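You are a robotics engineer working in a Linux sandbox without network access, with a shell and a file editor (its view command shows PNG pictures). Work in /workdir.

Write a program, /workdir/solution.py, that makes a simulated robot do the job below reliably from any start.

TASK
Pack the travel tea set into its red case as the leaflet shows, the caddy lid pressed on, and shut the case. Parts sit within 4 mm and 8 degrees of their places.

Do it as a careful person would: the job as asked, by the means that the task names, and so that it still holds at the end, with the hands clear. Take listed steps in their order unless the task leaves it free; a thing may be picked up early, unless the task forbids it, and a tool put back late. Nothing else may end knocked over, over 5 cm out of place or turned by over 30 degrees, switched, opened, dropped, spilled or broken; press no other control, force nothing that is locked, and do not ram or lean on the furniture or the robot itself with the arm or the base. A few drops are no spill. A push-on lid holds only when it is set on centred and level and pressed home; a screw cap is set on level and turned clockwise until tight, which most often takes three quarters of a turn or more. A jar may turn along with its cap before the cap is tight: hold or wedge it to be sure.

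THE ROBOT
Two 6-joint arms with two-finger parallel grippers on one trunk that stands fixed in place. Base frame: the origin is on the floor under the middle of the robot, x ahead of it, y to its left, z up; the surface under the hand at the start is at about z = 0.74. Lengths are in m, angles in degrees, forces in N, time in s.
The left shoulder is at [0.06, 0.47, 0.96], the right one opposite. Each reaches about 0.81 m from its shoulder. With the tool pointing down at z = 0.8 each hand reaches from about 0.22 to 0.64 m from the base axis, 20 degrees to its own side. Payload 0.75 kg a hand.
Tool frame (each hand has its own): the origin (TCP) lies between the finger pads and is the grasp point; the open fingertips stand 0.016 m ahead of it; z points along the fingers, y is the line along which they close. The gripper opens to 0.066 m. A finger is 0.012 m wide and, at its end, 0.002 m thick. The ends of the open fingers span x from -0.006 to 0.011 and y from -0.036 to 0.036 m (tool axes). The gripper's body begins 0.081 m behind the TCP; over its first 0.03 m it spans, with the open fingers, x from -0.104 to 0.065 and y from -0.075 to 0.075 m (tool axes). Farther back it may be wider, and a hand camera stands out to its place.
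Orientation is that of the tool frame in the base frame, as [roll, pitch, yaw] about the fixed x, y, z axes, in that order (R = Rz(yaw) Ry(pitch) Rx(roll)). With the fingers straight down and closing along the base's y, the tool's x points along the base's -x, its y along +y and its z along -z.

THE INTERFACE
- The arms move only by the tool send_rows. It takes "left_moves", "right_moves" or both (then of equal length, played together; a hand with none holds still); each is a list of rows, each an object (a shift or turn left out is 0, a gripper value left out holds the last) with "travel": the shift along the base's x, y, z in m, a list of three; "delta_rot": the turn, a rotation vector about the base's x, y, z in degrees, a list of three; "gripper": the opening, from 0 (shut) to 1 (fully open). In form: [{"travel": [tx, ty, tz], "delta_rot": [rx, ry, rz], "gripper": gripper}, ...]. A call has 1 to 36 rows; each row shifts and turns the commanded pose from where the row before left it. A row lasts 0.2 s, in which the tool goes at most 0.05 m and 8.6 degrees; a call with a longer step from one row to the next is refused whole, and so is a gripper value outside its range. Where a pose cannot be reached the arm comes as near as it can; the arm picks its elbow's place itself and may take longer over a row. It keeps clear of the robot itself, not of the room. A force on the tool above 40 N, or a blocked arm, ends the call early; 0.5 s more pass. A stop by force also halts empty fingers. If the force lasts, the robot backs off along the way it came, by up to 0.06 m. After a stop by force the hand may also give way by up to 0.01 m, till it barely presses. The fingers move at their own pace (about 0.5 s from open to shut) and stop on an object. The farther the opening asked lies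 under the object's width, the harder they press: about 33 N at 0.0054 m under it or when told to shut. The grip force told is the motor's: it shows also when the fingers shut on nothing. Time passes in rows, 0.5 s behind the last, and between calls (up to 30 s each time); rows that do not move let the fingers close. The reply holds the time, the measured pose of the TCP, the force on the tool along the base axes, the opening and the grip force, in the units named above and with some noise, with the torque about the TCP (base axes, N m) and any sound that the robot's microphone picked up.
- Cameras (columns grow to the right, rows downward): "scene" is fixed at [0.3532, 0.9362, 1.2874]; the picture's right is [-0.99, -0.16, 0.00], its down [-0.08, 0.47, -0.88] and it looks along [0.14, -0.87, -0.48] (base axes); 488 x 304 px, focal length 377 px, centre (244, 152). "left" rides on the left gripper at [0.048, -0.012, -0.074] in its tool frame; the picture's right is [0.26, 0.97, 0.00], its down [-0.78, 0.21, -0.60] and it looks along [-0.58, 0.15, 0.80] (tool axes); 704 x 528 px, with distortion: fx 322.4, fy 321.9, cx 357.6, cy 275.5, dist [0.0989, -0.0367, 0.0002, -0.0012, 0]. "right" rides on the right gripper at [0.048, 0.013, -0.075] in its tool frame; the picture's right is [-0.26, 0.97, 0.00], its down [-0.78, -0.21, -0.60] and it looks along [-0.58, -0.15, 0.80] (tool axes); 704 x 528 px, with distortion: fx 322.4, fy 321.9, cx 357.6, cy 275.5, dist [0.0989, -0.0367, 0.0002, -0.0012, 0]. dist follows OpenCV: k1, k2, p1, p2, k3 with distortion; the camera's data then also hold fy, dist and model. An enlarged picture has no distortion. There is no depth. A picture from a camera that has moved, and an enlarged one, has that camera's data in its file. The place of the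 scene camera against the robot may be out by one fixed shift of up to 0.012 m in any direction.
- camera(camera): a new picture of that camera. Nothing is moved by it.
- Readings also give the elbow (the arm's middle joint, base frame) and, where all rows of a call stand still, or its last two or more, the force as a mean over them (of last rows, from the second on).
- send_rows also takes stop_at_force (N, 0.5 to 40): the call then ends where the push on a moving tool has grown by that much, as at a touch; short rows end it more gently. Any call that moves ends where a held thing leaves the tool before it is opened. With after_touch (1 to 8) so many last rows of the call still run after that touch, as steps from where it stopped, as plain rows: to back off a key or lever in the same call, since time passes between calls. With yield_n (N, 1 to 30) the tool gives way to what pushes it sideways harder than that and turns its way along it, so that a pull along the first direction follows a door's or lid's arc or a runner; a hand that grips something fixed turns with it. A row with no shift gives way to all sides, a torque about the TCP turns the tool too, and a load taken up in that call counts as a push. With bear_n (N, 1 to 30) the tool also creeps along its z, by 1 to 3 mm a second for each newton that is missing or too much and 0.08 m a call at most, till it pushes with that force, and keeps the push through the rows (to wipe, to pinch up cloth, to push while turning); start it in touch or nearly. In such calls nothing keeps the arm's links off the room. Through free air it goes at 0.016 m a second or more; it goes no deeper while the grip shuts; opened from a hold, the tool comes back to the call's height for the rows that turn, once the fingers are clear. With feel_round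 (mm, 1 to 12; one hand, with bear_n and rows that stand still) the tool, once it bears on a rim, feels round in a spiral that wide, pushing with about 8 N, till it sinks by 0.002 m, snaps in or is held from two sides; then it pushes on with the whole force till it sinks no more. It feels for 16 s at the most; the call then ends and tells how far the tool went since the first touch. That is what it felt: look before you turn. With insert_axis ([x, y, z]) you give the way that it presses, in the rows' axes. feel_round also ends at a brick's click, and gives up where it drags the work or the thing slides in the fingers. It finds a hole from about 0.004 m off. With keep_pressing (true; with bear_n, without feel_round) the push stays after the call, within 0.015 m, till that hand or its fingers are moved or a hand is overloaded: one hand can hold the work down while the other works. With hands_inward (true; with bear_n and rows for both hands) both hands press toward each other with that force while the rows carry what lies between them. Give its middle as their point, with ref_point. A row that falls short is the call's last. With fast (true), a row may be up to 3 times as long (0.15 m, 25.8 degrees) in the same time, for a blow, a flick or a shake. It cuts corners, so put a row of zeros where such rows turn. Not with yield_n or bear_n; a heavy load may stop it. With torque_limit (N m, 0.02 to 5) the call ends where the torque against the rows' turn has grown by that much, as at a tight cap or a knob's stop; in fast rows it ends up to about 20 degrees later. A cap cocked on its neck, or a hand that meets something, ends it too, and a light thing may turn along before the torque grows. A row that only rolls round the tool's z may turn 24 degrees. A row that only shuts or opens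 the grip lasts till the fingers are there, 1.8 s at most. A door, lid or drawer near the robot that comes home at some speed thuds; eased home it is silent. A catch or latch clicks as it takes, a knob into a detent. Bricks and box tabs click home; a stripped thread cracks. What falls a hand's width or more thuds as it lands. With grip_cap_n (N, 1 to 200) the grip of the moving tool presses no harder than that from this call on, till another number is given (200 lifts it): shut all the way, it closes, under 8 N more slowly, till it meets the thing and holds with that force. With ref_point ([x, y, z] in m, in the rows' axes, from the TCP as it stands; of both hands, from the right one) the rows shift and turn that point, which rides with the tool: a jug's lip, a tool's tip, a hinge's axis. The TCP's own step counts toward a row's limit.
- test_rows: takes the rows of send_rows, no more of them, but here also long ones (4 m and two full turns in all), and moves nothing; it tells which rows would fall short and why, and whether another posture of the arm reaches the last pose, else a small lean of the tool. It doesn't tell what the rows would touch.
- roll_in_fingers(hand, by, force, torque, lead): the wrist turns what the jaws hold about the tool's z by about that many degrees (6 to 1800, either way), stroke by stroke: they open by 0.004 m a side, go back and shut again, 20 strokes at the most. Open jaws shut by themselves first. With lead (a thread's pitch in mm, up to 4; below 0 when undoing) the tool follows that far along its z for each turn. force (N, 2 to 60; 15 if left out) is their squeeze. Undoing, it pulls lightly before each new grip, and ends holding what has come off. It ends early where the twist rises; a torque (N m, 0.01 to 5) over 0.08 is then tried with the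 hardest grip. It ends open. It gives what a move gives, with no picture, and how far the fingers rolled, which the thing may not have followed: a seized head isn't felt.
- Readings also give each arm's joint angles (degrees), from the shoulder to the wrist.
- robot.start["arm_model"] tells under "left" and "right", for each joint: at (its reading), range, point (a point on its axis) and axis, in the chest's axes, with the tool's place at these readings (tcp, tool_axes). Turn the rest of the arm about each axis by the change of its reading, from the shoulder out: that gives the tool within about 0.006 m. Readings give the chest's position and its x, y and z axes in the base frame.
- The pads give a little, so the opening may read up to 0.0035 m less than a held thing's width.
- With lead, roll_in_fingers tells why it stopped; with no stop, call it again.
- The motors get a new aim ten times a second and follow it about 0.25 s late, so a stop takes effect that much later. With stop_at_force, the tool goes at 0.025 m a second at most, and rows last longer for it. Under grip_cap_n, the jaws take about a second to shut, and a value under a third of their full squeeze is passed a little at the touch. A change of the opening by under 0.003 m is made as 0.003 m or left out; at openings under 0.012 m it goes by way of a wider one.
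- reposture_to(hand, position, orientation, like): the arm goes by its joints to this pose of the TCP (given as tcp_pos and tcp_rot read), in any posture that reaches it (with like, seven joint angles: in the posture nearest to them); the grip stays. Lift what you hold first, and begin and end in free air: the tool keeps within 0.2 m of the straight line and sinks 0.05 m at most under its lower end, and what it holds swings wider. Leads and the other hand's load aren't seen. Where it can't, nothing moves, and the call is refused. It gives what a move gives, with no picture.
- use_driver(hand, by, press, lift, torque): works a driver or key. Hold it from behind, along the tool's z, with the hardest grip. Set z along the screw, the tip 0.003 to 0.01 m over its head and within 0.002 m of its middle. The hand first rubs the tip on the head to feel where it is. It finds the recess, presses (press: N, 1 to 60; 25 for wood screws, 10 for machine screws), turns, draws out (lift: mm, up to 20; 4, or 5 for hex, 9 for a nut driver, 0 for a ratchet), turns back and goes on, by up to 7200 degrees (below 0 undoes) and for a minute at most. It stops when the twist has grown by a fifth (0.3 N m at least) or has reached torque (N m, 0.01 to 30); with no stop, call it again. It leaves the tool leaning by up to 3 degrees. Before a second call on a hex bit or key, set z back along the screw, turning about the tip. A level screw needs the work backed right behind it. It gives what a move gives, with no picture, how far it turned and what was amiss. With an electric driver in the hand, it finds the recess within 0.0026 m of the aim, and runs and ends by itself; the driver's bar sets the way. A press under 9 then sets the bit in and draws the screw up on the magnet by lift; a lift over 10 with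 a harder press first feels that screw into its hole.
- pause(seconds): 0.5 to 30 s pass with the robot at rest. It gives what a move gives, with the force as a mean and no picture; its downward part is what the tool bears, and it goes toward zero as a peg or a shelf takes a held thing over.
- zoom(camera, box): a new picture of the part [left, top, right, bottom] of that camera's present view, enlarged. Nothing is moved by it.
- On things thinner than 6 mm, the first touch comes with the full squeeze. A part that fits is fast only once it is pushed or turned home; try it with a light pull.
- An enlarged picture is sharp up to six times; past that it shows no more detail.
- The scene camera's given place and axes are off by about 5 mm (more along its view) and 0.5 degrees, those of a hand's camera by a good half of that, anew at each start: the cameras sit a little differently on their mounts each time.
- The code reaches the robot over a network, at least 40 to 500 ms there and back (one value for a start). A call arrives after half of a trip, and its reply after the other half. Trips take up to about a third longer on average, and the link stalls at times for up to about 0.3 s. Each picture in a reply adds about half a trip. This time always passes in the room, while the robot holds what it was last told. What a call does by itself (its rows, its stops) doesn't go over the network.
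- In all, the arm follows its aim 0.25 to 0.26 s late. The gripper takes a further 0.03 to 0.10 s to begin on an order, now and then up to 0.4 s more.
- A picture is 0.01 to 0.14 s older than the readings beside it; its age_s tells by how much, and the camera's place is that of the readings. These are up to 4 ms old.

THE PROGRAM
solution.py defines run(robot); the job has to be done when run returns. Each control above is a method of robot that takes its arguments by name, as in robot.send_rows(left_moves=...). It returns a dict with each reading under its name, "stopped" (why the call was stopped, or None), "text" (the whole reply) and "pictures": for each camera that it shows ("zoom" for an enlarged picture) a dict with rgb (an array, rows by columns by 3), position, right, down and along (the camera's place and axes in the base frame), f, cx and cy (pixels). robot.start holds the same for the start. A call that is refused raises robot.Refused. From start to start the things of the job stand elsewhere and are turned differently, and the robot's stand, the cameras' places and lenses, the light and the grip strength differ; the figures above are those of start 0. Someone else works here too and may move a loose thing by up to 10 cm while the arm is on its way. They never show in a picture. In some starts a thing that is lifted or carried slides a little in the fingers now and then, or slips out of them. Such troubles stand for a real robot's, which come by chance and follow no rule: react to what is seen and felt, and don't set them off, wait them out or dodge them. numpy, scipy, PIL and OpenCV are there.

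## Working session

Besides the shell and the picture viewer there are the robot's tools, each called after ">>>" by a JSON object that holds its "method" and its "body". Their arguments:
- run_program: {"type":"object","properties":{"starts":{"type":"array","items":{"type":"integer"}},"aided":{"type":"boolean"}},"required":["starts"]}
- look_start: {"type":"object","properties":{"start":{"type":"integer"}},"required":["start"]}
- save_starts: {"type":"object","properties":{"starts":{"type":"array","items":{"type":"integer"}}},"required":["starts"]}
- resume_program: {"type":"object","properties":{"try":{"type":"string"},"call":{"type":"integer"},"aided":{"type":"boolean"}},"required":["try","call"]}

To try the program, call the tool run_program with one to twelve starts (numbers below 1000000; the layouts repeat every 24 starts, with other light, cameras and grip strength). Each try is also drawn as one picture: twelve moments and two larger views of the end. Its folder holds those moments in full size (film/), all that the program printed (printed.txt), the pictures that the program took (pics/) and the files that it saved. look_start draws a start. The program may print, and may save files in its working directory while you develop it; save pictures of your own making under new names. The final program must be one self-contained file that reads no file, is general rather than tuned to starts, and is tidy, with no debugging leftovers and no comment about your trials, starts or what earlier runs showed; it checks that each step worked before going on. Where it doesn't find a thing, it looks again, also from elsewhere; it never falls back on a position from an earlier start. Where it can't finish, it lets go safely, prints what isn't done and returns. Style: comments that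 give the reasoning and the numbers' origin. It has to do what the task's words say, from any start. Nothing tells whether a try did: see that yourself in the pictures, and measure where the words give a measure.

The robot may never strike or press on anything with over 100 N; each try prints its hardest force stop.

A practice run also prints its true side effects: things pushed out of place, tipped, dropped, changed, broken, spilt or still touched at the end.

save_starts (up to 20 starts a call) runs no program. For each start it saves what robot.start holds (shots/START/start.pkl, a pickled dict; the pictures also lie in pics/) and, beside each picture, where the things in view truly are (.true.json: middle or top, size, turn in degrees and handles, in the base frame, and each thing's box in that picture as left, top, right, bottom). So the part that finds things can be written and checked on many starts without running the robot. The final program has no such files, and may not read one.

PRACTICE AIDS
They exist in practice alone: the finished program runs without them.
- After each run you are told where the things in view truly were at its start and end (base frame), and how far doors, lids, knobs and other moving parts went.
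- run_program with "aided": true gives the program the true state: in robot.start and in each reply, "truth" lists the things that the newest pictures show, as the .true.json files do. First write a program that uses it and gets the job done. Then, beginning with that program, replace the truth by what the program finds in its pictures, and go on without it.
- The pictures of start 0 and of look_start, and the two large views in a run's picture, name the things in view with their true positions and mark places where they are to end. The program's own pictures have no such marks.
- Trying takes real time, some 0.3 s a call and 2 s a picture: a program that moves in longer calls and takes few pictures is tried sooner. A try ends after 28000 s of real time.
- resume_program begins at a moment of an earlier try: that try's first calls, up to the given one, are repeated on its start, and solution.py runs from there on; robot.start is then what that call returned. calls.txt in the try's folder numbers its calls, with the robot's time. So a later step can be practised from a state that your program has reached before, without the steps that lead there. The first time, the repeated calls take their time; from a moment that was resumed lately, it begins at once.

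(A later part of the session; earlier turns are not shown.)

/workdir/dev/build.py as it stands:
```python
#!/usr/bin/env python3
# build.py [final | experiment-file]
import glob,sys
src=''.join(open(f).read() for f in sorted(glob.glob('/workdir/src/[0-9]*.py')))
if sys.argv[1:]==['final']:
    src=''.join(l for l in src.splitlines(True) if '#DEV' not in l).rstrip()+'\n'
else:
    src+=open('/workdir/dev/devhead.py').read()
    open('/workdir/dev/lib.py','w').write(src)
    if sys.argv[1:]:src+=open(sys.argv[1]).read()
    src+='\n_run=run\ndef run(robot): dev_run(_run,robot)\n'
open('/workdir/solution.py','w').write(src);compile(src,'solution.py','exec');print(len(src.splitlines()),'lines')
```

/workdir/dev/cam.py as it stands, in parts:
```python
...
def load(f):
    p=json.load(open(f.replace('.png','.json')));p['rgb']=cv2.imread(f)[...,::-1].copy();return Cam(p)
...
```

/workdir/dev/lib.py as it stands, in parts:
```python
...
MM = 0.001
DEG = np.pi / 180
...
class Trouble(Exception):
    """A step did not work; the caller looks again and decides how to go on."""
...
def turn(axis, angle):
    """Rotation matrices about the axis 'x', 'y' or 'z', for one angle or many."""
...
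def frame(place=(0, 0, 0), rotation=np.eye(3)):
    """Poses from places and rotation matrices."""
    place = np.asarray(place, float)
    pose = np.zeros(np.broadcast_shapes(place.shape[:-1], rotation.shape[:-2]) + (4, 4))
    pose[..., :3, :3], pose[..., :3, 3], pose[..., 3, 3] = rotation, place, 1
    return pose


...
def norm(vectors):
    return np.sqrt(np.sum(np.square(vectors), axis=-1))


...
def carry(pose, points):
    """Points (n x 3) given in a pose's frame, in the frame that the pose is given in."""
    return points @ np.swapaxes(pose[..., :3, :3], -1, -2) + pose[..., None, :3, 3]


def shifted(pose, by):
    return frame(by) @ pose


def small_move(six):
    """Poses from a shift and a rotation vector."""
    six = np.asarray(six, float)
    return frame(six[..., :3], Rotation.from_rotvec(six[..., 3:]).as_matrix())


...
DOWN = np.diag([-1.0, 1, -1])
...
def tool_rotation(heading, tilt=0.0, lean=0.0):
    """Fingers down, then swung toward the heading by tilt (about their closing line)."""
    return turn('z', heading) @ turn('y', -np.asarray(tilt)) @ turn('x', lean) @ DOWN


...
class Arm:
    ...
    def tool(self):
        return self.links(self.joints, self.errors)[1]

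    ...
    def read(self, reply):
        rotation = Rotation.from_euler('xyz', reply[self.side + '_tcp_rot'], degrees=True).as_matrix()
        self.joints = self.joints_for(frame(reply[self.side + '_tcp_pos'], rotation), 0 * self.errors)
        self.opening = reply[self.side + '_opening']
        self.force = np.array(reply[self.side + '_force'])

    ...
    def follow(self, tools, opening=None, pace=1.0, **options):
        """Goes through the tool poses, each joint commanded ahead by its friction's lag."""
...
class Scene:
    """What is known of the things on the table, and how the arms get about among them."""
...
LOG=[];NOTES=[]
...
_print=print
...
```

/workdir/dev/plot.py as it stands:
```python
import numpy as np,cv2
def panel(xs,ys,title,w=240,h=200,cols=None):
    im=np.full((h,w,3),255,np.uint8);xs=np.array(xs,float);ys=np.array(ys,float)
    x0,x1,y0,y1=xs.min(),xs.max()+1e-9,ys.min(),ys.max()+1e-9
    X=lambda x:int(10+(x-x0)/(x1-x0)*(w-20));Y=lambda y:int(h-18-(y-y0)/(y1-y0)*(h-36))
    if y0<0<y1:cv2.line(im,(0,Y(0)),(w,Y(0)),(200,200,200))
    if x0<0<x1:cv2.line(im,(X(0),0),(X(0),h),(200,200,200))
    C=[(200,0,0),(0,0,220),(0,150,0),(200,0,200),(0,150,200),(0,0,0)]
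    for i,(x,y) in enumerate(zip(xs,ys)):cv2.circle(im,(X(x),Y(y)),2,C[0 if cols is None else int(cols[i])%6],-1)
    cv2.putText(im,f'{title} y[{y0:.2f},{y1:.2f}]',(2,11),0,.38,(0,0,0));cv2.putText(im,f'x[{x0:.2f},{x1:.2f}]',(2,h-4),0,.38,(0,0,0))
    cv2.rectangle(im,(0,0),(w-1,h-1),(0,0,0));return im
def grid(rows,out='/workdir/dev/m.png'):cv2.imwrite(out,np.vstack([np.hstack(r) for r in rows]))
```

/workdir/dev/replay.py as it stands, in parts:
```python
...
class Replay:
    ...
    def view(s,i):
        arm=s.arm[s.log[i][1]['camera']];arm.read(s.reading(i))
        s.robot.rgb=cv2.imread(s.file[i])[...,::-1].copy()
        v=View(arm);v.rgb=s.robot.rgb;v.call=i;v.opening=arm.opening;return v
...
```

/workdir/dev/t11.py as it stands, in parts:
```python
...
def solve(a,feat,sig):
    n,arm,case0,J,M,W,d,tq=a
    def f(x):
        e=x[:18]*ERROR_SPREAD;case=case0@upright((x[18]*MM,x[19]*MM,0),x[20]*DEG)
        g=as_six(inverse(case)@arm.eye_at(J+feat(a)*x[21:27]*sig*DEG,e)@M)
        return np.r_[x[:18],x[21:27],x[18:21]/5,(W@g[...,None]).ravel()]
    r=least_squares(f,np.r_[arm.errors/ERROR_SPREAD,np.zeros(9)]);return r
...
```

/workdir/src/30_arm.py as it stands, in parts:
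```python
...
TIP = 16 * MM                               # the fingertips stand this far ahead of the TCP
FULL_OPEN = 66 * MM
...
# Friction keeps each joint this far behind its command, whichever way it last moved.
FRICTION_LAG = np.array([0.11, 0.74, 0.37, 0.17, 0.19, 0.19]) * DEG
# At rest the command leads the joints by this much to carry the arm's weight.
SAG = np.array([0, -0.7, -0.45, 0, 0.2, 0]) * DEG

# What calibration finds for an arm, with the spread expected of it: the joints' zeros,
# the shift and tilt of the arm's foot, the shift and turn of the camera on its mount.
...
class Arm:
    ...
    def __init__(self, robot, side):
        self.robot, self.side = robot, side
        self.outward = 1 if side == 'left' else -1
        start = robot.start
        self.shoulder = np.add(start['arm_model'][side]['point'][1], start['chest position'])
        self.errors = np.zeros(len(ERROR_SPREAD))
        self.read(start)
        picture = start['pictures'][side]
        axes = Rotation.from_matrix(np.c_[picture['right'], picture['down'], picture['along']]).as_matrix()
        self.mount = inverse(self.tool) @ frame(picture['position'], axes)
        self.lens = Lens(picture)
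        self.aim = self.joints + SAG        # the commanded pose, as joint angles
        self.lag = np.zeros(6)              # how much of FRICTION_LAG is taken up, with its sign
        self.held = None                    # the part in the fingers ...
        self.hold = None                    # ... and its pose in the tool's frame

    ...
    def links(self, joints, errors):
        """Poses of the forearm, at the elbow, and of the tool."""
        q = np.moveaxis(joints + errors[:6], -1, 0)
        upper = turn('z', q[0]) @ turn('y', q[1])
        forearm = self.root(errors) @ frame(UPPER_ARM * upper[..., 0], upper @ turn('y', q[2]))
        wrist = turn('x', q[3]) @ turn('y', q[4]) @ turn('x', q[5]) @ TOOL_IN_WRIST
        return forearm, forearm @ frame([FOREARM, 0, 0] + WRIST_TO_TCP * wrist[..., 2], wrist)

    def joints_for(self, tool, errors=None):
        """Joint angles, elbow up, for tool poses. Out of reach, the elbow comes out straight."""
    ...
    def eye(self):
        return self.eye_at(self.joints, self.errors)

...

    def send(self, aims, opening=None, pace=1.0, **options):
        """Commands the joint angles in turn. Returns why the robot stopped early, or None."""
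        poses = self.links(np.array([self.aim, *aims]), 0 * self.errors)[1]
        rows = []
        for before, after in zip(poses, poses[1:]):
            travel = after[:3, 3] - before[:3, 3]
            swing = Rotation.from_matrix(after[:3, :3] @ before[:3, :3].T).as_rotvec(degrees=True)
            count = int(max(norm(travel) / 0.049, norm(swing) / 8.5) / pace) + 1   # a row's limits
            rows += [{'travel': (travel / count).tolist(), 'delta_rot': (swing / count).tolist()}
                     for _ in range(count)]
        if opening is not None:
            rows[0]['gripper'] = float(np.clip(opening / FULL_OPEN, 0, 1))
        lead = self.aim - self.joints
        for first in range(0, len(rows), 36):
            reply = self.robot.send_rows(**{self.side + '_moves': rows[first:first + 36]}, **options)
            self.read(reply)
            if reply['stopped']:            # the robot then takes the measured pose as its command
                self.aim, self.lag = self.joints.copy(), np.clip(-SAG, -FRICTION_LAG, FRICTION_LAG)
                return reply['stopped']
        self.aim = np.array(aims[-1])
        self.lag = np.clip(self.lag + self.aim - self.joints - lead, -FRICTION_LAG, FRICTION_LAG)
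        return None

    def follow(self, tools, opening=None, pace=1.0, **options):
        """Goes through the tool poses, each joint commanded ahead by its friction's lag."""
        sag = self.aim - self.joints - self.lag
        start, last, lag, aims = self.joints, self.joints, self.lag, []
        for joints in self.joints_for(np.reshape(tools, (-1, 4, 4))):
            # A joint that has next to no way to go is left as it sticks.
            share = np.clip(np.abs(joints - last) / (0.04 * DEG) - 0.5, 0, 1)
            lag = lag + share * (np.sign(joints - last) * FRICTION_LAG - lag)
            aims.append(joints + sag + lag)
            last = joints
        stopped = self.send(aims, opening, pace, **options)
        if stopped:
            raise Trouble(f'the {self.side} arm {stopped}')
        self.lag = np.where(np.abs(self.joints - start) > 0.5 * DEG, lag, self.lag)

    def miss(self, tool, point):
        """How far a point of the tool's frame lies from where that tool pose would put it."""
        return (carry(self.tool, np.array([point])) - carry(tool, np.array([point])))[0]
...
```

View /workdir/dev/m.png

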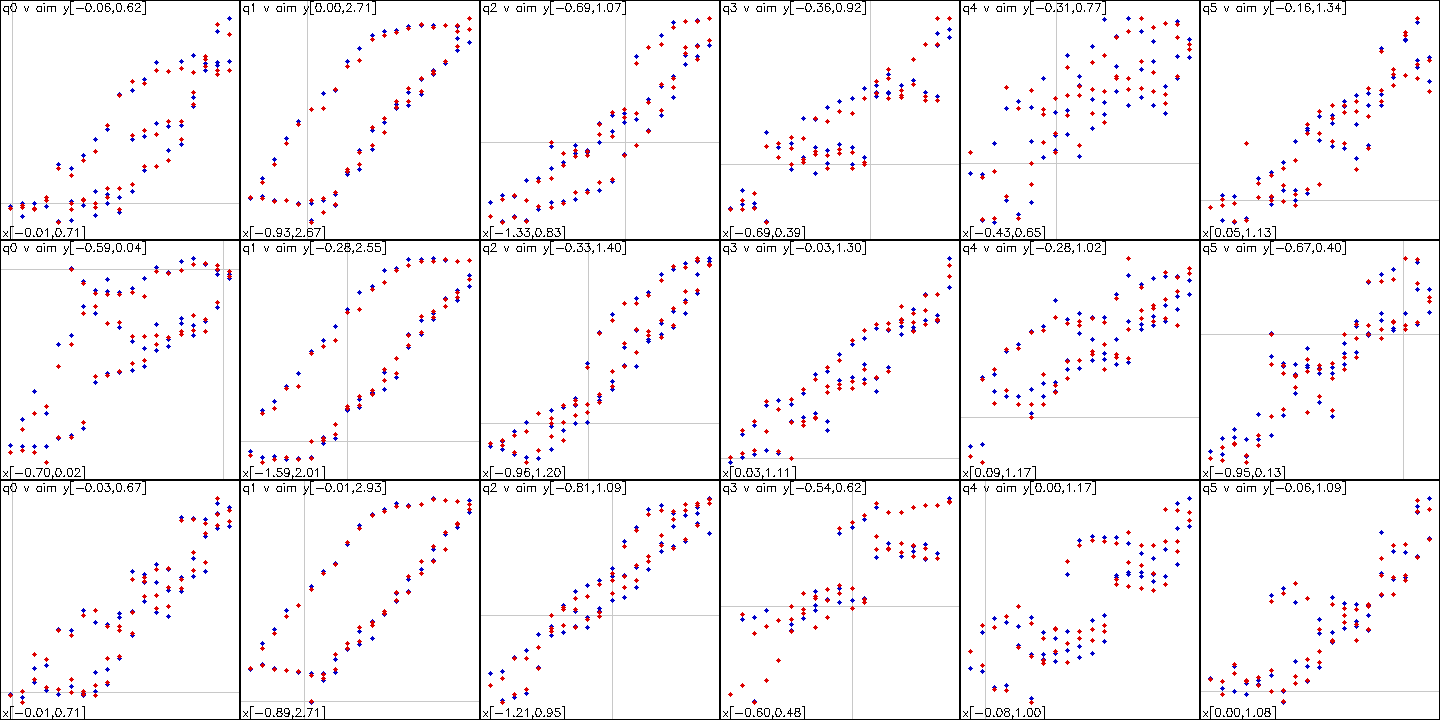

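```bash
cd /workdir/dev && cat > t14.py <<'EOF'
from replay import *
import plot
rows=[]
for n in (0,17,5):
    st,log,K=pickle.load(open(f'../runs/009_start{n}/log.pkl','rb'))
    t=np.array(K['tri'])/DEG;N=len(t)
    rows.append([plot.panel(np.r_[np.arange(N),np.arange(N)],np.r_[t[:,0,j],t[:,2,j]]-t[0,0,j],f'q{j}: aim blue, read red',cols=[0]*len(t)+[1]*len(t),h=260,w=360) for j in (0,2,3,5)])
plot.grid(rows)
EOF
python3 t14.py; cat > x3.py <<'EOF'
KEEP={}
def run(robot):
    sc=Scene(robot);arm=sc.arms[0]
    T=frame((.45,-.55,.9),tool_rotation(0,0.1))
    arm.follow(frame((*arm.tool[:2,3],1.09),DOWN));arm.follow(shifted(T,(0,0,.15)));arm.follow(T)
    def rec(name,rows,n,**k):
        out=[]
        for i in range(n):
            arm.read(robot.send_rows(right_moves=rows,**k));out.append(arm.tool)
        KEEP[name]=np.array(out)
    rec('still',[{}],14)
    rec('tiny',[{'travel':[0,1e-5,0]}],14)
    rec('y.3',[{'travel':[0,3e-4,0]}],24)
    rec('y.3+still',[{'travel':[0,3e-4,0]},{},{}],24)
    rec('y.3 saf',[{'travel':[0,3e-4,0]}],24,stop_at_force=30)
    rec('y1',[{'travel':[0,1e-3,0]}],16)
    rec('y3',[{'travel':[0,3e-3,0]}],16)
EOF
./build.py x3.py
```

```text
935 lines
```

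View /workdir/dev/m.png

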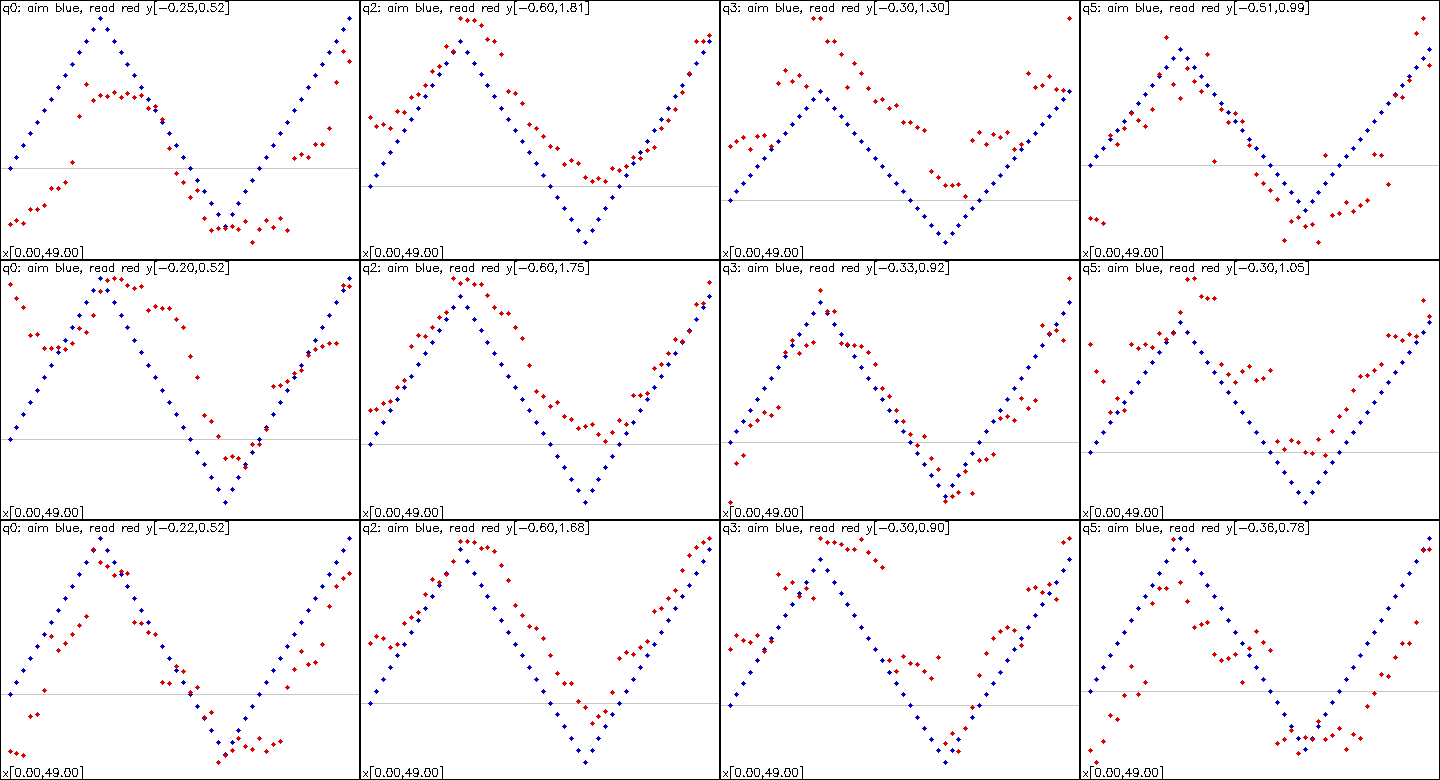

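>>> {"method": "run_program", "body": {"starts": [0], "aided": true}}

```text
start 0: the program ran to its end; ended at 123 s after 135 calls; force stops 0; side effects: none; picture: runs/010_start0/film.png
truly, at the start (base frame, m): tea case middle [0.438, -0.104, 0.756], turned -96.0 degrees; clay teapot middle [0.518, -0.385, 0.769], turned 83.0 degrees; infuser basket middle [0.633, 0.264, 0.762], turned -30.0 degrees; porcelain jug middle [0.423, 0.277, 0.774], turned -10.0 degrees; brass strainer middle [0.537, -0.533, 0.752], turned -65.0 degrees; small tea caddy middle [0.355, 0.192, 0.77], turned 179.0 degrees; caddy stopper middle [0.554, 0.441, 0.75], turned -139.0 degrees; small tea cup middle [0.529, 0.155, 0.758], turned -111.0 degrees; small tea cup middle [0.538, 0.291, 0.758], turned -4.0 degrees; small tea cup middle [0.403, -0.448, 0.758], turned 43.0 degrees; small tea cup middle [0.362, -0.351, 0.758], turned 74.0 degrees; bamboo tongs middle [0.412, 0.387, 0.748], turned -5.0 degrees; bamboo scoop middle [0.639, -0.421, 0.748], turned 52.0 degrees; caddy lid middle [0.336, -0.537, 0.756], turned 107.0 degrees; tea case lid middle [0.631, -0.123, 0.874], turned to 102.0 degrees (shut 0.0, open 102.0)
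truly, at the end (base frame, m): tea case middle [0.438, -0.104, 0.756], turned -96.0 degrees; clay teapot middle [0.518, -0.385, 0.769], turned 83.0 degrees; infuser basket middle [0.633, 0.264, 0.762], turned -30.0 degrees; porcelain jug middle [0.423, 0.277, 0.774], turned -10.0 degrees; brass strainer middle [0.537, -0.533, 0.752], turned -65.0 degrees; small tea caddy middle [0.355, 0.192, 0.77], turned 179.0 degrees; caddy stopper middle [0.554, 0.441, 0.75], turned -139.0 degrees; small tea cup middle [0.529, 0.155, 0.758], turned -111.0 degrees; small tea cup middle [0.538, 0.291, 0.758], turned -4.0 degrees; small tea cup middle [0.403, -0.448, 0.758], turned 43.0 degrees; small tea cup middle [0.362, -0.351, 0.758], turned 74.0 degrees; bamboo tongs middle [0.412, 0.387, 0.748], turned -5.0 degrees; bamboo scoop middle [0.639, -0.421, 0.748], turned 52.0 degrees; caddy lid middle [0.336, -0.537, 0.756], turned 107.0 degrees; tea case lid middle [0.631, -0.123, 0.874], turned to 102.0 degrees (shut 0.0, open 102.0)
truly, parts that move: tea case lid turns from 0 (shut) to 102 (open) degrees: 102 at the start, 102 to 102 on the way, 102 at the end
```

```bash
cd /workdir/dev && cat > t15.py <<'EOF'
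from replay import *
import plot
st,log,K=pickle.load(open(f'../runs/010_start0/log.pkl','rb'))
step={'still':0,'tiny':.01,'y1':1,'y3':3}
plot.grid([[plot.panel(np.arange(len(v)),(v[:,j,3]-v[0,j,3])/MM-(j==1)*np.arange(len(v))*step.get(k,.3),f'{k} {"xyz"[j]}',w=210,h=170) for k,v in K.items()] for j in range(3)])
EOF
python3 t15.py
```

```text
(no output)
```

View /workdir/dev/m.png

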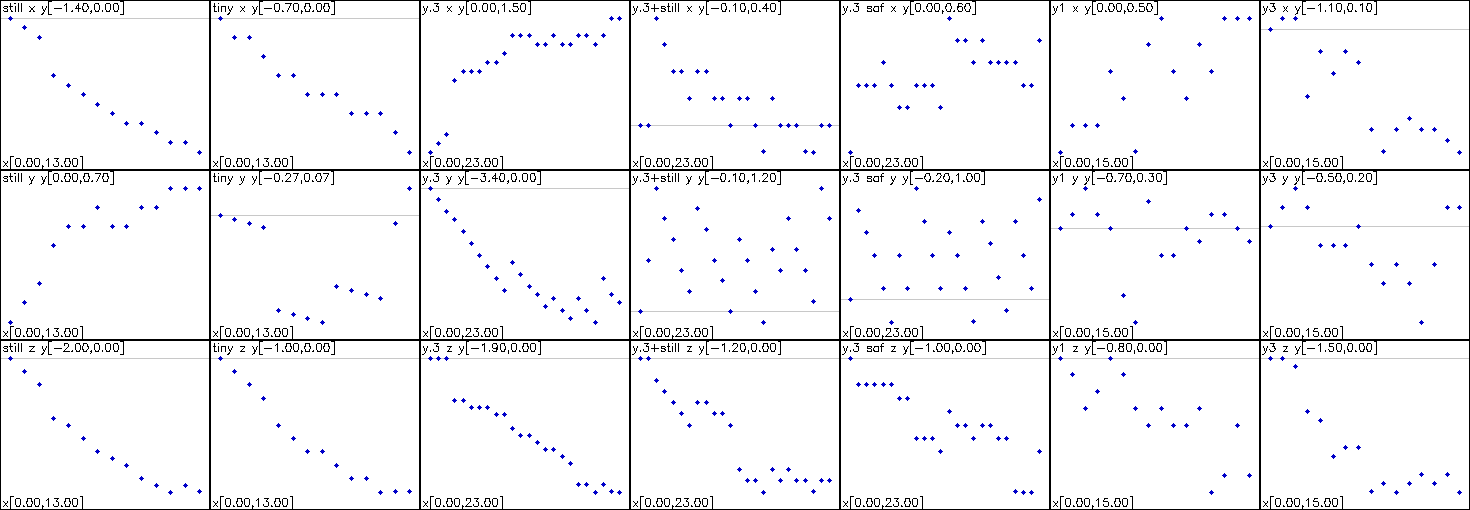

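```bash
cd /workdir/dev
python3 - <<'EOF'
p='/workdir/src/30_arm.py';s=open(p).read()
i=s.index("    def send(self, aims")
s=s[:i]+'''    def send(self, aims, opening=None, pace=1.0, **options):
        """Commands the joint angles in turn. Returns why the robot stopped early, or None."""
        poses = self.links(np.array([self.aim, *aims]), 0 * self.errors)[1]
        rows = []
        for before, after in zip(poses, poses[1:]):
            travel = after[:3, 3] - before[:3, 3]
            swing = Rotation.from_matrix(after[:3, :3] @ before[:3, :3].T).as_rotvec(degrees=True)
            count = int(max(norm(travel) / 0.049, norm(swing) / 8.5) / pace) + 1   # a row's limits
            rows += [{'travel': (travel / count).tolist(), 'delta_rot': (swing / count).tolist()}
                     for _ in range(count)]
        if opening is not None:
            rows[0]['gripper'] = float(np.clip(opening / FULL_OPEN, 0, 1))
        for first in range(0, len(rows), 36):
            reply = self.robot.send_rows(**{self.side + '_moves': rows[first:first + 36]}, **options)
            self.read(reply)
            if reply['stopped']:            # the robot then takes the measured pose as its command
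                self.aim = self.joints
                return reply['stopped']
        self.aim = np.array(aims[-1])
        return None

    def drive(self, path, opening=None, pace=1.0, free=True, **options):
        """Takes the joints through a list of angles; free says that the move ends out of touch.

        Each joint is commanded ahead by its friction's lag. That lead is taken back at the end,
        or the joint would creep on for seconds.
        """
        last, lead, aims = self.joints, np.zeros(6), []
        for joints in path:
            moves = np.abs(joints - last) > 0.02 * DEG
            lead = np.where(moves, np.sign(joints - last) * FRICTION_LAG, lead)
            last = np.where(moves, joints, last)
            aims.append(joints + self.sag + lead)
        stopped = self.send(aims + [aims[-1] + JOG, aims[-1], aims[-1], aims[-1] - lead], opening, pace, **options)
        if stopped:
            raise Trouble(f'the {self.side} arm {stopped}')
        if free:
            self.sag = self.aim - self.joints

    def follow(self, tools, opening=None, pace=1.0, free=True, **options):
        self.drive(self.joints_for(np.reshape(tools, (-1, 4, 4))), opening, pace, free, **options)

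    def centre(self, point, goal, tolerance=0.25 * MM):
        """Brings a point of the tool's frame over the goal by the wrist alone, which sticks the least."""
        nudges = 1e-3 * np.eye(6)[3:5]
        for _ in range(7):
            tools = self.links(self.joints + np.r_[np.zeros((1, 6)), nudges], self.errors)[1]
            places = carry(tools, np.array([point]))[:, 0, :2]
            KEEP.setdefault('centre', []).append((_, goal[:2] - places[0]))  #DEV
            if norm(goal[:2] - places[0]) < tolerance:
                return
            self.drive([self.joints + np.linalg.solve((places[1:] - places[0]).T, goal[:2] - places[0]) @ nudges])
'''
s=s.replace("""        self.lag = np.zeros(6)              # how much of FRICTION_LAG is taken up, with its sign
""","""        self.sag = SAG                      # the command's lead as last seen in free air
""")
s=s.replace("""# What calibration finds""","""# The robot ignores a change of its command under 1 mm, unless a twitch of the wrist comes with it.
JOG = np.array([0, 0, 0, 0, 0, 1.6]) * DEG

# What calibration finds""")
s=s.replace("[0.11, 0.74, 0.37, 0.17, 0.19, 0.19]","[0.11, 0.6, 0.25, 0.12, 0.12, 0.12]")
open(p,'w').write(s)
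EOF
cat > x4.py <<'EOF'
KEEP={}
def run(robot):
    sc=Scene(robot);rng=np.random.default_rng(0);KEEP['m']=[]
    for arm in sc.arms[:1]:
      arm.follow(frame((*arm.tool[:2,3],1.09),DOWN))
      for T in (frame((.40,-.58,.9),tool_rotation(0,0.1)),frame((.61,-.58,.9),tool_rotation(0.5,0.15))):
        arm.follow(shifted(T,(0,0,.12)));arm.follow(T)
        for i in range(24):
            G=shifted(T,rng.normal(size=3)*(.02 if i%2 else .005))@small_move(np.r_[0,0,0,rng.normal(size=3)*.02]);q0=arm.joints;arm.follow(G)
            KEEP['m'].append((arm.joints_for(G)-q0,arm.joints-arm.joints_for(G),arm.sag,arm.joints))
            if i%3==0:
                arm.centre((0,0,TIP),carry(G,np.array([(0,0,TIP)]))[0]);a=arm.tool;arm.read(robot.pause(seconds=2));KEEP.setdefault('creep',[]).append((arm.tool-a)[:3,3])
EOF
./build.py x4.py
cat > t16.py <<'EOF'
from replay import *
import sys
np.set_printoptions(precision=2,suppress=True,linewidth=200)
for f in sorted(glob.glob(f'../runs/{sys.argv[1]}_*')):
    st,log,K=pickle.load(open(f+'/log.pkl','rb'))
    M=np.array(K['m'])/DEG
    for m in (M[:24],M[24:]):
        out=[]
        for j in range(6):
            ok=np.abs(m[:,0,j])>.3;A=np.c_[np.ones(ok.sum()),np.sign(m[ok,0,j]),m[ok,0,j]];c=np.linalg.lstsq(A,m[ok,2,j],rcond=None)[0];out.append((c[0],c[1]+FRICTION_LAG[j]/DEG,c[2]*100,np.std(m[ok,2,j]-A@c)))
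        o=np.array(out).T;lib._print('sag',o[0],'band',o[1],'%',o[2],'sd',o[3])
    lib._print(' '.join(('|' if i==0 else '')+f'{norm(d)/MM:.1f}' for i,d in K['centre']));lib._print('creep',np.abs(K['creep']).mean(0)/MM)
EOF
```

```text
935 lines
```

>>> {"method": "run_program", "body": {"starts": [0,17], "aided": true}}

```text
start 0: the program ran to its end; ended at 292 s after 166 calls; force stops 0; side effects: none; picture: runs/011_start0/film.png
truly, at the start (base frame, m): tea case middle [0.438, -0.104, 0.756], turned -96.0 degrees; clay teapot middle [0.518, -0.385, 0.769], turned 83.0 degrees; infuser basket middle [0.633, 0.264, 0.762], turned -30.0 degrees; porcelain jug middle [0.423, 0.277, 0.774], turned -10.0 degrees; brass strainer middle [0.537, -0.533, 0.752], turned -65.0 degrees; small tea caddy middle [0.355, 0.192, 0.77], turned 179.0 degrees; caddy stopper middle [0.554, 0.441, 0.75], turned -139.0 degrees; small tea cup middle [0.529, 0.155, 0.758], turned -111.0 degrees; small tea cup middle [0.538, 0.291, 0.758], turned -4.0 degrees; small tea cup middle [0.403, -0.448, 0.758], turned 43.0 degrees; small tea cup middle [0.362, -0.351, 0.758], turned 74.0 degrees; bamboo tongs middle [0.412, 0.387, 0.748], turned -5.0 degrees; bamboo scoop middle [0.639, -0.421, 0.748], turned 52.0 degrees; caddy lid middle [0.336, -0.537, 0.756], turned 107.0 degrees; tea case lid middle [0.631, -0.123, 0.874], turned to 102.0 degrees (shut 0.0, open 102.0)
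truly, at the end (base frame, m): tea case middle [0.438, -0.104, 0.756], turned -96.0 degrees; clay teapot middle [0.518, -0.385, 0.769], turned 83.0 degrees; infuser basket middle [0.633, 0.264, 0.762], turned -30.0 degrees; teapot lid middle [0.683, -0.253, 0.752], turned 42.0 degrees; porcelain jug middle [0.423, 0.277, 0.774], turned -10.0 degrees; brass strainer middle [0.537, -0.533, 0.752], turned -65.0 degrees; small tea caddy middle [0.355, 0.192, 0.77], turned 179.0 degrees; caddy stopper middle [0.554, 0.441, 0.75], turned -139.0 degrees; small tea cup middle [0.529, 0.155, 0.758], turned -111.0 degrees; small tea cup middle [0.538, 0.291, 0.758], turned -4.0 degrees; small tea cup middle [0.403, -0.448, 0.758], turned 43.0 degrees; small tea cup middle [0.362, -0.351, 0.758], turned 74.0 degrees; bamboo tongs middle [0.412, 0.387, 0.748], turned -5.0 degrees; caddy lid middle [0.336, -0.537, 0.756], turned 107.0 degrees
truly, parts that move: tea case lid turns from 0 (shut) to 102 (open) degrees: 102 at the start, 102 to 102 on the way, 102 at the end

start 17: the program ran to its end; ended at 360 s after 164 calls; force stops 0; side effects: none; picture: runs/011_start17/film.png
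truly, at the start (base frame, m): tea case middle [0.631, -0.121, 0.756], turned 100.0 degrees; clay teapot middle [0.412, -0.276, 0.769], turned 70.0 degrees; infuser basket middle [0.642, 0.107, 0.762], turned -109.0 degrees; teapot lid middle [0.515, -0.418, 0.752], turned 0.0 degrees; porcelain jug middle [0.403, 0.226, 0.774], turned 44.0 degrees; brass strainer middle [0.765, -0.362, 0.752], turned 41.0 degrees; small tea caddy middle [0.418, 0.046, 0.77], turned 90.0 degrees; caddy stopper middle [0.728, 0.224, 0.75], turned -65.0 degrees; small tea cup middle [0.492, 0.25, 0.758], turned 76.0 degrees; small tea cup middle [0.501, 0.101, 0.758], turned -73.0 degrees; small tea cup middle [0.496, -0.619, 0.758], turned -72.0 degrees; small tea cup middle [0.431, -0.424, 0.758], turned 111.0 degrees; bamboo tongs middle [0.643, 0.287, 0.748], turned -92.0 degrees; bamboo scoop middle [0.654, -0.434, 0.748], turned 70.0 degrees; caddy lid middle [0.578, -0.518, 0.756], turned -103.0 degrees; tea case lid middle [0.441, -0.153, 0.874], turned to 102.0 degrees (shut 0.0, open 102.0)
truly, at the end (base frame, m): tea case middle [0.631, -0.121, 0.756], turned 100.0 degrees; clay teapot middle [0.412, -0.276, 0.769], turned 70.0 degrees; infuser basket middle [0.642, 0.107, 0.762], turned -109.0 degrees; porcelain jug middle [0.403, 0.226, 0.774], turned 44.0 degrees; brass strainer middle [0.765, -0.362, 0.752], turned 41.0 degrees; small tea caddy middle [0.418, 0.046, 0.77], turned 90.0 degrees; caddy stopper middle [0.728, 0.224, 0.75], turned -65.0 degrees; small tea cup middle [0.492, 0.25, 0.758], turned 76.0 degrees; small tea cup middle [0.501, 0.101, 0.758], turned -73.0 degrees; small tea cup middle [0.496, -0.619, 0.758], turned -72.0 degrees; small tea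 cup middle [0.431, -0.424, 0.758], turned 111.0 degrees; bamboo tongs middle [0.643, 0.287, 0.748], turned -92.0 degrees; bamboo scoop middle [0.654, -0.434, 0.748], turned 70.0 degrees; caddy lid middle [0.578, -0.518, 0.756], turned -103.0 degrees; tea case lid middle [0.441, -0.153, 0.874], turned to 102.0 degrees (shut 0.0, open 102.0)
truly, parts that move: tea case lid turns from 0 (shut) to 102 (open) degrees: 102 at the start, 102 to 102 on the way, 102 at the end
```

```bash
cd /workdir/dev && python3 t16.py 011
```

```text
sag [ 0.19 -0.55 -0.32 -0.47 -0.26  0.44] band [ 0.1   0.58  0.27  0.07 -0.06  0.27] % [-1.11 -1.31  1.97 -1.36  3.17 -4.16] sd [0.11 0.12 0.11 0.1  0.14 0.19]
sag [ 0.14 -1.27 -0.35 -0.4  -0.3   0.23] band [ 0.1   0.78  0.15  0.06 -0.01  0.07] % [-3.14 -0.31  1.21  0.5   0.34  0.03] sd [0.09 0.11 0.32 0.09 0.3  0.15]
|0.3 0.8 1.3 1.5 0.9 0.7 0.4 |3.2 1.8 0.1 |1.4 0.9 0.7 1.5 0.7 0.7 0.5 |0.9 0.2 |2.7 1.0 1.2 0.9 0.9 0.6 1.3 |1.3 0.9 1.2 1.1 1.3 1.4 1.1 |2.2 1.1 1.5 1.3 0.9 0.5 1.1 |0.4 0.3 0.3 0.8 0.3 1.1 0.2 |0.4 0.6 1.2 2.0 1.1 0.3 0.8 |0.8 1.8 1.4 1.1 2.1 0.8 0.8 |1.4 1.4 0.5 0.3 1.1 0.8 0.5 |1.2 1.0 1.3 1.4 0.3 1.7 1.3 |3.3 0.9 0.6 1.0 0.4 1.1 2.4 |1.0 2.9 1.0 0.9 0.7 0.7 0.3 |1.4 1.5 1.2 0.9 0.3 0.8 0.9 |3.3 0.5 1.2 0.8 0.1
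creep [0.13 0.05 0.21]
sag [-0.01 -0.72 -0.51 -0.15  0.19  0.02] band [0.17 0.48 0.25 0.12 0.07 0.19] % [-1.92  1.53  2.28 -1.01 -0.23 -3.81] sd [0.13 0.13 0.16 0.09 0.15 0.22]
sag [ 0.09 -1.13 -0.68 -0.1   0.2   0.08] band [0.14 0.81 0.4  0.1  0.19 0.03] % [-4.57 -1.43 -1.63 -0.68 -0.77  0.35] sd [0.12 0.17 0.33 0.11 0.3  0.1 ]
|1.0 0.1 |1.7 1.0 0.3 1.1 0.6 0.9 1.2 |1.2 0.6 0.5 1.4 1.5 1.4 1.0 |0.9 1.0 0.5 1.1 1.4 1.3 1.8 |1.9 2.2 0.7 0.8 0.9 1.6 0.7 |0.9 0.4 0.6 0.2 |0.2 |0.5 0.6 0.4 0.7 1.4 1.2 0.6 |1.6 0.4 0.8 1.1 1.4 1.3 1.0 |1.8 0.9 1.2 1.6 1.4 0.9 0.6 |1.1 0.5 1.2 1.9 2.2 0.6 0.8 |1.8 1.7 0.9 1.4 1.3 1.2 1.1 |2.8 0.4 0.9 0.8 0.8 1.2 0.7 |2.3 1.9 0.9 1.5 1.0 1.4 1.6 |6.4 1.5 1.8 1.8 0.9 0.7 0.5 |3.8 1.0 0.7 0.5 0.7 0.9 0.7
creep [0.21 0.13 0.26]
```

```bash
cd /workdir/dev && cat > t17.py <<'EOF'
from replay import *
import sys
np.set_printoptions(precision=2,suppress=True,linewidth=200)
R=Replay('011_start0');arm=R.arm['right']
C=frame(arm.links(arm.aim,0*arm.errors)[1][:3,3],DOWN);prev=None
for i,(n,k,o) in enumerate(R.log[:45]):
    for r in k.get('right_moves',[]):
        C=frame(C[:3,3]+r['travel'],Rotation.from_rotvec(r['delta_rot'],degrees=True).as_matrix()@C[:3,:3])
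    arm.read(o);a=arm.joints_for(C)/DEG;q=arm.joints/DEG;raw=np.array(o['right_joint angles'])[[0,1,3,4,5,6]]
    cur=(a,q,raw,C[:3,3]/MM,np.array(o['right_tcp_pos'])/MM)
    if prev and 4<i:lib._print(i,n[0],*[c-p for c,p in zip(cur,prev)][:1],cur[2]-prev[2],cur[3]-prev[3],cur[4]-prev[4])
    prev=cur
st,log,K=pickle.load(open(f'../runs/010_start0/log.pkl','rb'))
lib._print(np.diff(K['y.3+still'][:,1,3])/MM,np.diff(K['y.3 saf'][:,1,3])/MM,np.diff(K['y1'][:,1,3])/MM)
EOF
python3 t17.py
```

```text
5 s [ 0.    0.    0.    0.16 -0.18 -0.  ] [ 0.   0.   0.   0.1 -0.6  0.3] [0.75 0.21 0.09] [ 1.8 -0.4 -0.1]
6 s [ 0.   -0.   -0.    0.07  0.34  0.  ] [0.  0.  0.  0.  0.8 0. ] [-1.05  0.6  -0.14] [-2.3  1.1  0. ]
7 s [ 0.    0.    0.   -0.   -0.39 -0.  ] [ 0.   0.   0.   0.1 -0.7 -0.1] [ 1.27 -0.48  0.17] [ 2.1 -0.4  0.2]
8 s [-0.   -0.   -0.   -0.14  0.22  0.  ] [ 0.   0.   0.  -0.3  0.3  0.2] [-0.83 -0.1  -0.11] [-1.2 -0.6 -0.1]
9 s [ 0.    0.    0.    0.21 -0.05 -0.  ] [0.  0.  0.  0.3 0.  0.2] [0.35 0.49 0.04] [0.3 0.9 0.1]
10 s [-0.    0.   -0.   -0.12 -0.05 -0.  ] [ 0.   0.   0.  -0.2 -0.1 -0.5] [ 0.06 -0.38  0.01] [ 0.6 -0.6 -0.2]
11 p [0. 0. 0. 0. 0. 0.] [0. 0. 0. 0. 0. 0.] [0. 0. 0.] [-0.1  0.   0.1]
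12 s [ 3.59  5.13 -3.04  1.31 -1.52  2.22] [ 3.8  5.4 -2.9  1.4 -1.4  2.5] [ 25.2   20.04 -17.39] [ 23.4  21.7 -19.7]
13 s [-4.98 -5.94  5.82 -0.21 -0.3  -5.38] [-5.2 -6.3  5.6 -0.4 -0.4 -5.7] [-36.37 -22.23   9.67] [-34.5 -24.6  13.1]
14 s [ 6.22  1.5  -2.1  -3.48  0.19  9.36] [ 6.4  1.7 -1.7 -3.5  0.3  9.8] [18.4  24.96  0.65] [15.7 26.2 -2.4]
15 s [-0.    0.    0.   -0.28 -0.84 -0.  ] [ 0.   0.  -0.1 -0.3 -1.3 -0.1] [ 2.62 -1.44  0.4 ] [ 4.2 -1.7  0.5]
16 s [-0.   -0.   -0.   -0.06  0.47  0.  ] [ 0.   0.   0.   0.   0.6 -0.1] [-1.6   0.22 -0.23] [-1.5  0.3 -0.1]
17 p [0. 0. 0. 0. 0. 0.] [0. 0. 0. 0. 0. 0.] [0. 0. 0.] [ 0.2 -0.1  0.3]
18 s [-5.1   0.83 -1.45  4.1   1.88 -7.54] [-5.3  0.8 -1.5  4.2  2.2 -7.7] [ -3.98 -20.82   1.33] [ -5.  -20.6   1.1]
19 s [-0.94 -3.56  4.47 -2.35 -0.98  0.48] [-0.9 -3.7  4.3 -2.4 -1.3  0.5] [-23.65  -4.63   0.35] [-21.5  -5.3   3. ]
20 s [ 1.85  0.93 -2.11 -0.8  -0.12  3.79] [ 2.   1.3 -2.1 -0.7 -0.1  3.8] [14.73  4.47  4.73] [14.3  5.5  1.9]
21 s [-0.    0.   -0.   -0.33 -0.25 -0.  ] [-0.1  0.   0.  -0.4 -0.3  0. ] [ 0.53 -1.14  0.12] [ 1.2 -1.7  0. ]
22 s [ 0.   -0.   -0.    0.11  0.23  0.  ] [0.  0.  0.  0.3 0.3 0.1] [-0.64  0.54 -0.11] [-0.9  1.2  0.1]
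23 s [-0.    0.   -0.   -0.19 -0.12 -0.  ] [ 0.1  0.   0.  -0.7  0.1  0.4] [ 0.23 -0.63  0.06] [-1.  -1.2  0. ]
24 s [ 0.    0.    0.    0.35 -0.28 -0.  ] [ 0.  -0.1  0.   0.7 -0.3 -0.2] [1.2  0.6  0.14] [1.5 1.1 0.2]
25 s [-0.   -0.   -0.   -0.22  0.03  0.  ] [-0.1  0.   0.  -0.3  0.  -0.1] [-0.29 -0.53 -0.02] [-0.1 -1.2  0.3]
26 s [ 0.   -0.    0.    0.2   0.11  0.  ] [ 0.   0.   0.   0.3  0.1 -0.2] [-0.2   0.65 -0.06] [-0.6  0.9 -0.4]
27 s [-0.    0.    0.   -0.05 -0.13 -0.  ] [ 0.   0.   0.  -0.2 -0.3  0.2] [ 0.38 -0.26  0.06] [ 1.  -0.9  0.6]
28 p [0. 0. 0. 0. 0. 0.] [0. 0. 0. 0. 0. 0.] [0. 0. 0.] [0.  0.  0.1]
29 s [ 3.38  5.54 -8.39  1.    6.39  3.25] [ 3.5  5.7 -8.2  1.2  6.6  3.2] [29.43 17.1   3.48] [28.2 18.8  1.3]
30 s [-3.18 -2.95  4.53  1.97 -3.22 -5.83] [-3.4 -3.2  4.2  1.9 -3.3 -6.2] [-16.67 -11.11  -1.8 ] [-14.8 -12.7   1.3]
31 s [-0.59 -7.25  8.37 -1.76 -2.58 -0.84] [-0.3 -7.4  8.4 -1.9 -2.7 -0.3] [-36.59   3.01   3.6 ] [-36.1   3.9   4.7]
32 s [-0.   -0.   -0.   -0.29  0.07  0.  ] [ 0.  -0.1  0.1 -0.3  0.1  0. ] [-0.49 -0.68 -0.05] [-0.7 -0.7  0. ]
33 p [0. 0. 0. 0. 0. 0.] [0. 0. 0. 0. 0. 0.] [0. 0. 0.] [-0.3  0.  -0.1]
34 s [-1.58  5.95 -7.4   1.44  3.79 -1.89] [-2.   6.2 -7.1  1.6  4.  -2.3] [ 23.73 -13.94  -0.59] [ 20.6 -14.8  -3.5]
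35 s [ 6.03  3.42 -5.96  1.43  1.76  6.21] [ 6.2  3.5 -6.1  1.6  1.7  6.3] [37.23 33.95  7.2 ] [38.8 34.6  6.6]
36 s [-5.7  -3.21  5.04 -0.16 -2.4  -5.34] [-5.6 -3.2  4.6 -0.6 -2.5 -5. ] [-28.14 -31.28  -3.52] [-25.9 -32.3  -1.3]
37 s [ 0.   -0.   -0.    0.17  0.71  0.  ] [ 0.   0.   0.1  0.5  0.7 -0.1] [-2.11  1.38 -0.25] [-2.1  2.3 -0.3]
38 s [-0.    0.   -0.   -0.29 -0.1  -0.  ] [-0.1  0.   0.  -0.3  0.1 -0.3] [ 0.   -0.89 -0.01] [-1.1 -0.9 -0.4]
39 s [ 0.    0.    0.    0.14 -0.29 -0.  ] [ 0.   0.   0.   0.4 -0.4 -0.2] [ 1.06 -0.01  0.13] [1.8 0.3 0.6]
40 s [-0.   -0.   -0.   -0.21  0.16  0.  ] [ 0.   0.   0.  -0.5  0.2  0.1] [-0.75 -0.35 -0.1 ] [-1.2 -1.  -0.3]
41 s [ 0.    0.    0.    0.28 -0.05 -0.  ] [ 0.   0.   0.1  0.5 -0.2 -0.1] [0.45 0.68 0.07] [0.8 1.1 0. ]
42 s [-0.   -0.   -0.   -0.19  0.05  0.  ] [ 0.   0.   0.  -0.5  0.   0.4] [-0.35 -0.44 -0.05] [-0.5 -1.6 -0.1]
43 s [ 0.   -0.    0.    0.4   0.09  0.  ] [ 0.  -0.1  0.   0.5  0.5 -0.2] [0.12 1.18 0.03] [-1.   2.3 -0.1]
44 p [0. 0. 0. 0. 0. 0.] [0. 0. 0. 0. 0. 0.] [0. 0. 0.] [-0.1  0.1  0. ]
[0.8 1.  0.  0.1 0.  0.1 1.1 0.1 0.  0.1 0.  1.  0.1 0.  0.  1.  0.1 0.8 0.  0.1 0.  1.4 0. ] [1.1 0.1 0.1 0.  0.  0.9 0.  1.2 0.  0.  0.  0.8 0.1 0.  0.  1.2 0.1 0.  0.  1.1 0.  0.  1.1] [1.1 1.2 0.8 0.9 0.5 0.8 1.9 0.6 1.  1.2 0.9 1.2 1.  0.9 0.9]
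```

```bash
cd /workdir/dev && cat > x5.py <<'EOF'
KEEP={}
def run(robot):
    sc=Scene(robot);arm=sc.arms[0]
    T=frame((.55,-.58,.9),tool_rotation(0.3,0.1))
    arm.follow(frame((*arm.tool[:2,3],1.09),DOWN));arm.follow(shifted(T,(0,0,.15)));arm.follow(T)
    U=np.array([.5,0,0,1,1,1])*DEG
    def rec(name,seq,n):
        out=[]
        for i in range(n):
            a=arm.aim;arm.send([a+U*s for s in seq]);out.append((arm.aim/DEG,np.array(LOG[-1][2]['right_joint angles'])[[0,1,3,4,5,6]],np.r_[arm.tool[:3,3]/MM,0,0,0]))
        KEEP[name]=np.array(out)
    rec('up',[.05],30);rec('down',[-.05],30)
    rec('1',[1,0],12);rec('3',[3,0],12);rec('1slow',[1,.8,.6,.4,.2,0],12)
    rec('degauss',[1,-.8,.6,-.45,.33,-.22,.15,-.08,0],12)
    rec('degauss2',[1,1,-.7,-.7,.5,.5,-.35,-.35,.25,.25,-.15,-.15,0],12)
EOF
./build.py x5.py
cat > t18.py <<'EOF'
from replay import *
import sys,plot
np.set_printoptions(precision=2,suppress=True,linewidth=200);rows=[]
for f in sorted(glob.glob(f'../runs/{sys.argv[1]}_*')):
    st,log,K=pickle.load(open(f+'/log.pkl','rb'))
    t=np.concatenate(list(K.values()));t=t-t[0];N=len(t);c=np.concatenate([[1+i%2]*len(v) for i,v in enumerate(K.values())])
    rows.append([plot.panel(np.r_[np.arange(N),np.arange(N)],np.r_[t[:,0,j],t[:,1,j]],f'q{j}',cols=[0]*N+list(c),h=260,w=370) for j in (0,3,4,5)])
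    for k,v in list(K.items())[2:]:lib._print(k,v[:,1].std(0),v[:,2,:3].std(0))
plot.grid(rows)
EOF
```

```text
938 lines
```

>>> {"method": "run_program", "body": {"starts": [0], "aided": true}}

```text
start 0: the program ran to its end; ended at 172 s after 123 calls; force stops 0; side effects: none; picture: runs/012_start0/film.png
truly, at the start (base frame, m): tea case middle [0.438, -0.104, 0.756], turned -96.0 degrees; clay teapot middle [0.518, -0.385, 0.769], turned 83.0 degrees; infuser basket middle [0.633, 0.264, 0.762], turned -30.0 degrees; porcelain jug middle [0.423, 0.277, 0.774], turned -10.0 degrees; brass strainer middle [0.537, -0.533, 0.752], turned -65.0 degrees; small tea caddy middle [0.355, 0.192, 0.77], turned 179.0 degrees; caddy stopper middle [0.554, 0.441, 0.75], turned -139.0 degrees; small tea cup middle [0.529, 0.155, 0.758], turned -111.0 degrees; small tea cup middle [0.538, 0.291, 0.758], turned -4.0 degrees; small tea cup middle [0.403, -0.448, 0.758], turned 43.0 degrees; small tea cup middle [0.362, -0.351, 0.758], turned 74.0 degrees; bamboo tongs middle [0.412, 0.387, 0.748], turned -5.0 degrees; bamboo scoop middle [0.639, -0.421, 0.748], turned 52.0 degrees; caddy lid middle [0.336, -0.537, 0.756], turned 107.0 degrees; tea case lid middle [0.631, -0.123, 0.874], turned to 102.0 degrees (shut 0.0, open 102.0)
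truly, at the end (base frame, m): tea case middle [0.438, -0.104, 0.756], turned -96.0 degrees; clay teapot middle [0.518, -0.385, 0.769], turned 83.0 degrees; infuser basket middle [0.633, 0.264, 0.762], turned -30.0 degrees; teapot lid middle [0.683, -0.253, 0.752], turned 42.0 degrees; porcelain jug middle [0.423, 0.277, 0.774], turned -10.0 degrees; brass strainer middle [0.537, -0.533, 0.752], turned -65.0 degrees; small tea caddy middle [0.355, 0.192, 0.77], turned 179.0 degrees; caddy stopper middle [0.554, 0.441, 0.75], turned -139.0 degrees; small tea cup middle [0.529, 0.155, 0.758], turned -111.0 degrees; small tea cup middle [0.538, 0.291, 0.758], turned -4.0 degrees; small tea cup middle [0.403, -0.448, 0.758], turned 43.0 degrees; small tea cup middle [0.362, -0.351, 0.758], turned 74.0 degrees; bamboo tongs middle [0.412, 0.387, 0.748], turned -5.0 degrees; caddy lid middle [0.336, -0.537, 0.756], turned 107.0 degrees
truly, parts that move: tea case lid turns from 0 (shut) to 102 (open) degrees: 102 at the start, 102 to 102 on the way, 102 at the end
```

```bash
cd /workdir/dev && python3 t18.py 012
```

```text
1 [0.05 0.04 0.05 0.12 0.2  0.15] [0.71 0.5  0.14]
3 [0.09 0.   0.17 0.11 0.34 0.16] [0.84 0.69 0.82]
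1slow [0.1  0.   0.08 0.1  0.17 0.22] [0.51 0.94 0.42]
degauss [0.04 0.05 0.05 0.09 0.15 0.16] [0.68 0.33 0.1 ]
degauss2 [0.05 0.06 0.04 0.11 0.15 0.08] [0.47 0.48 0.35]
```

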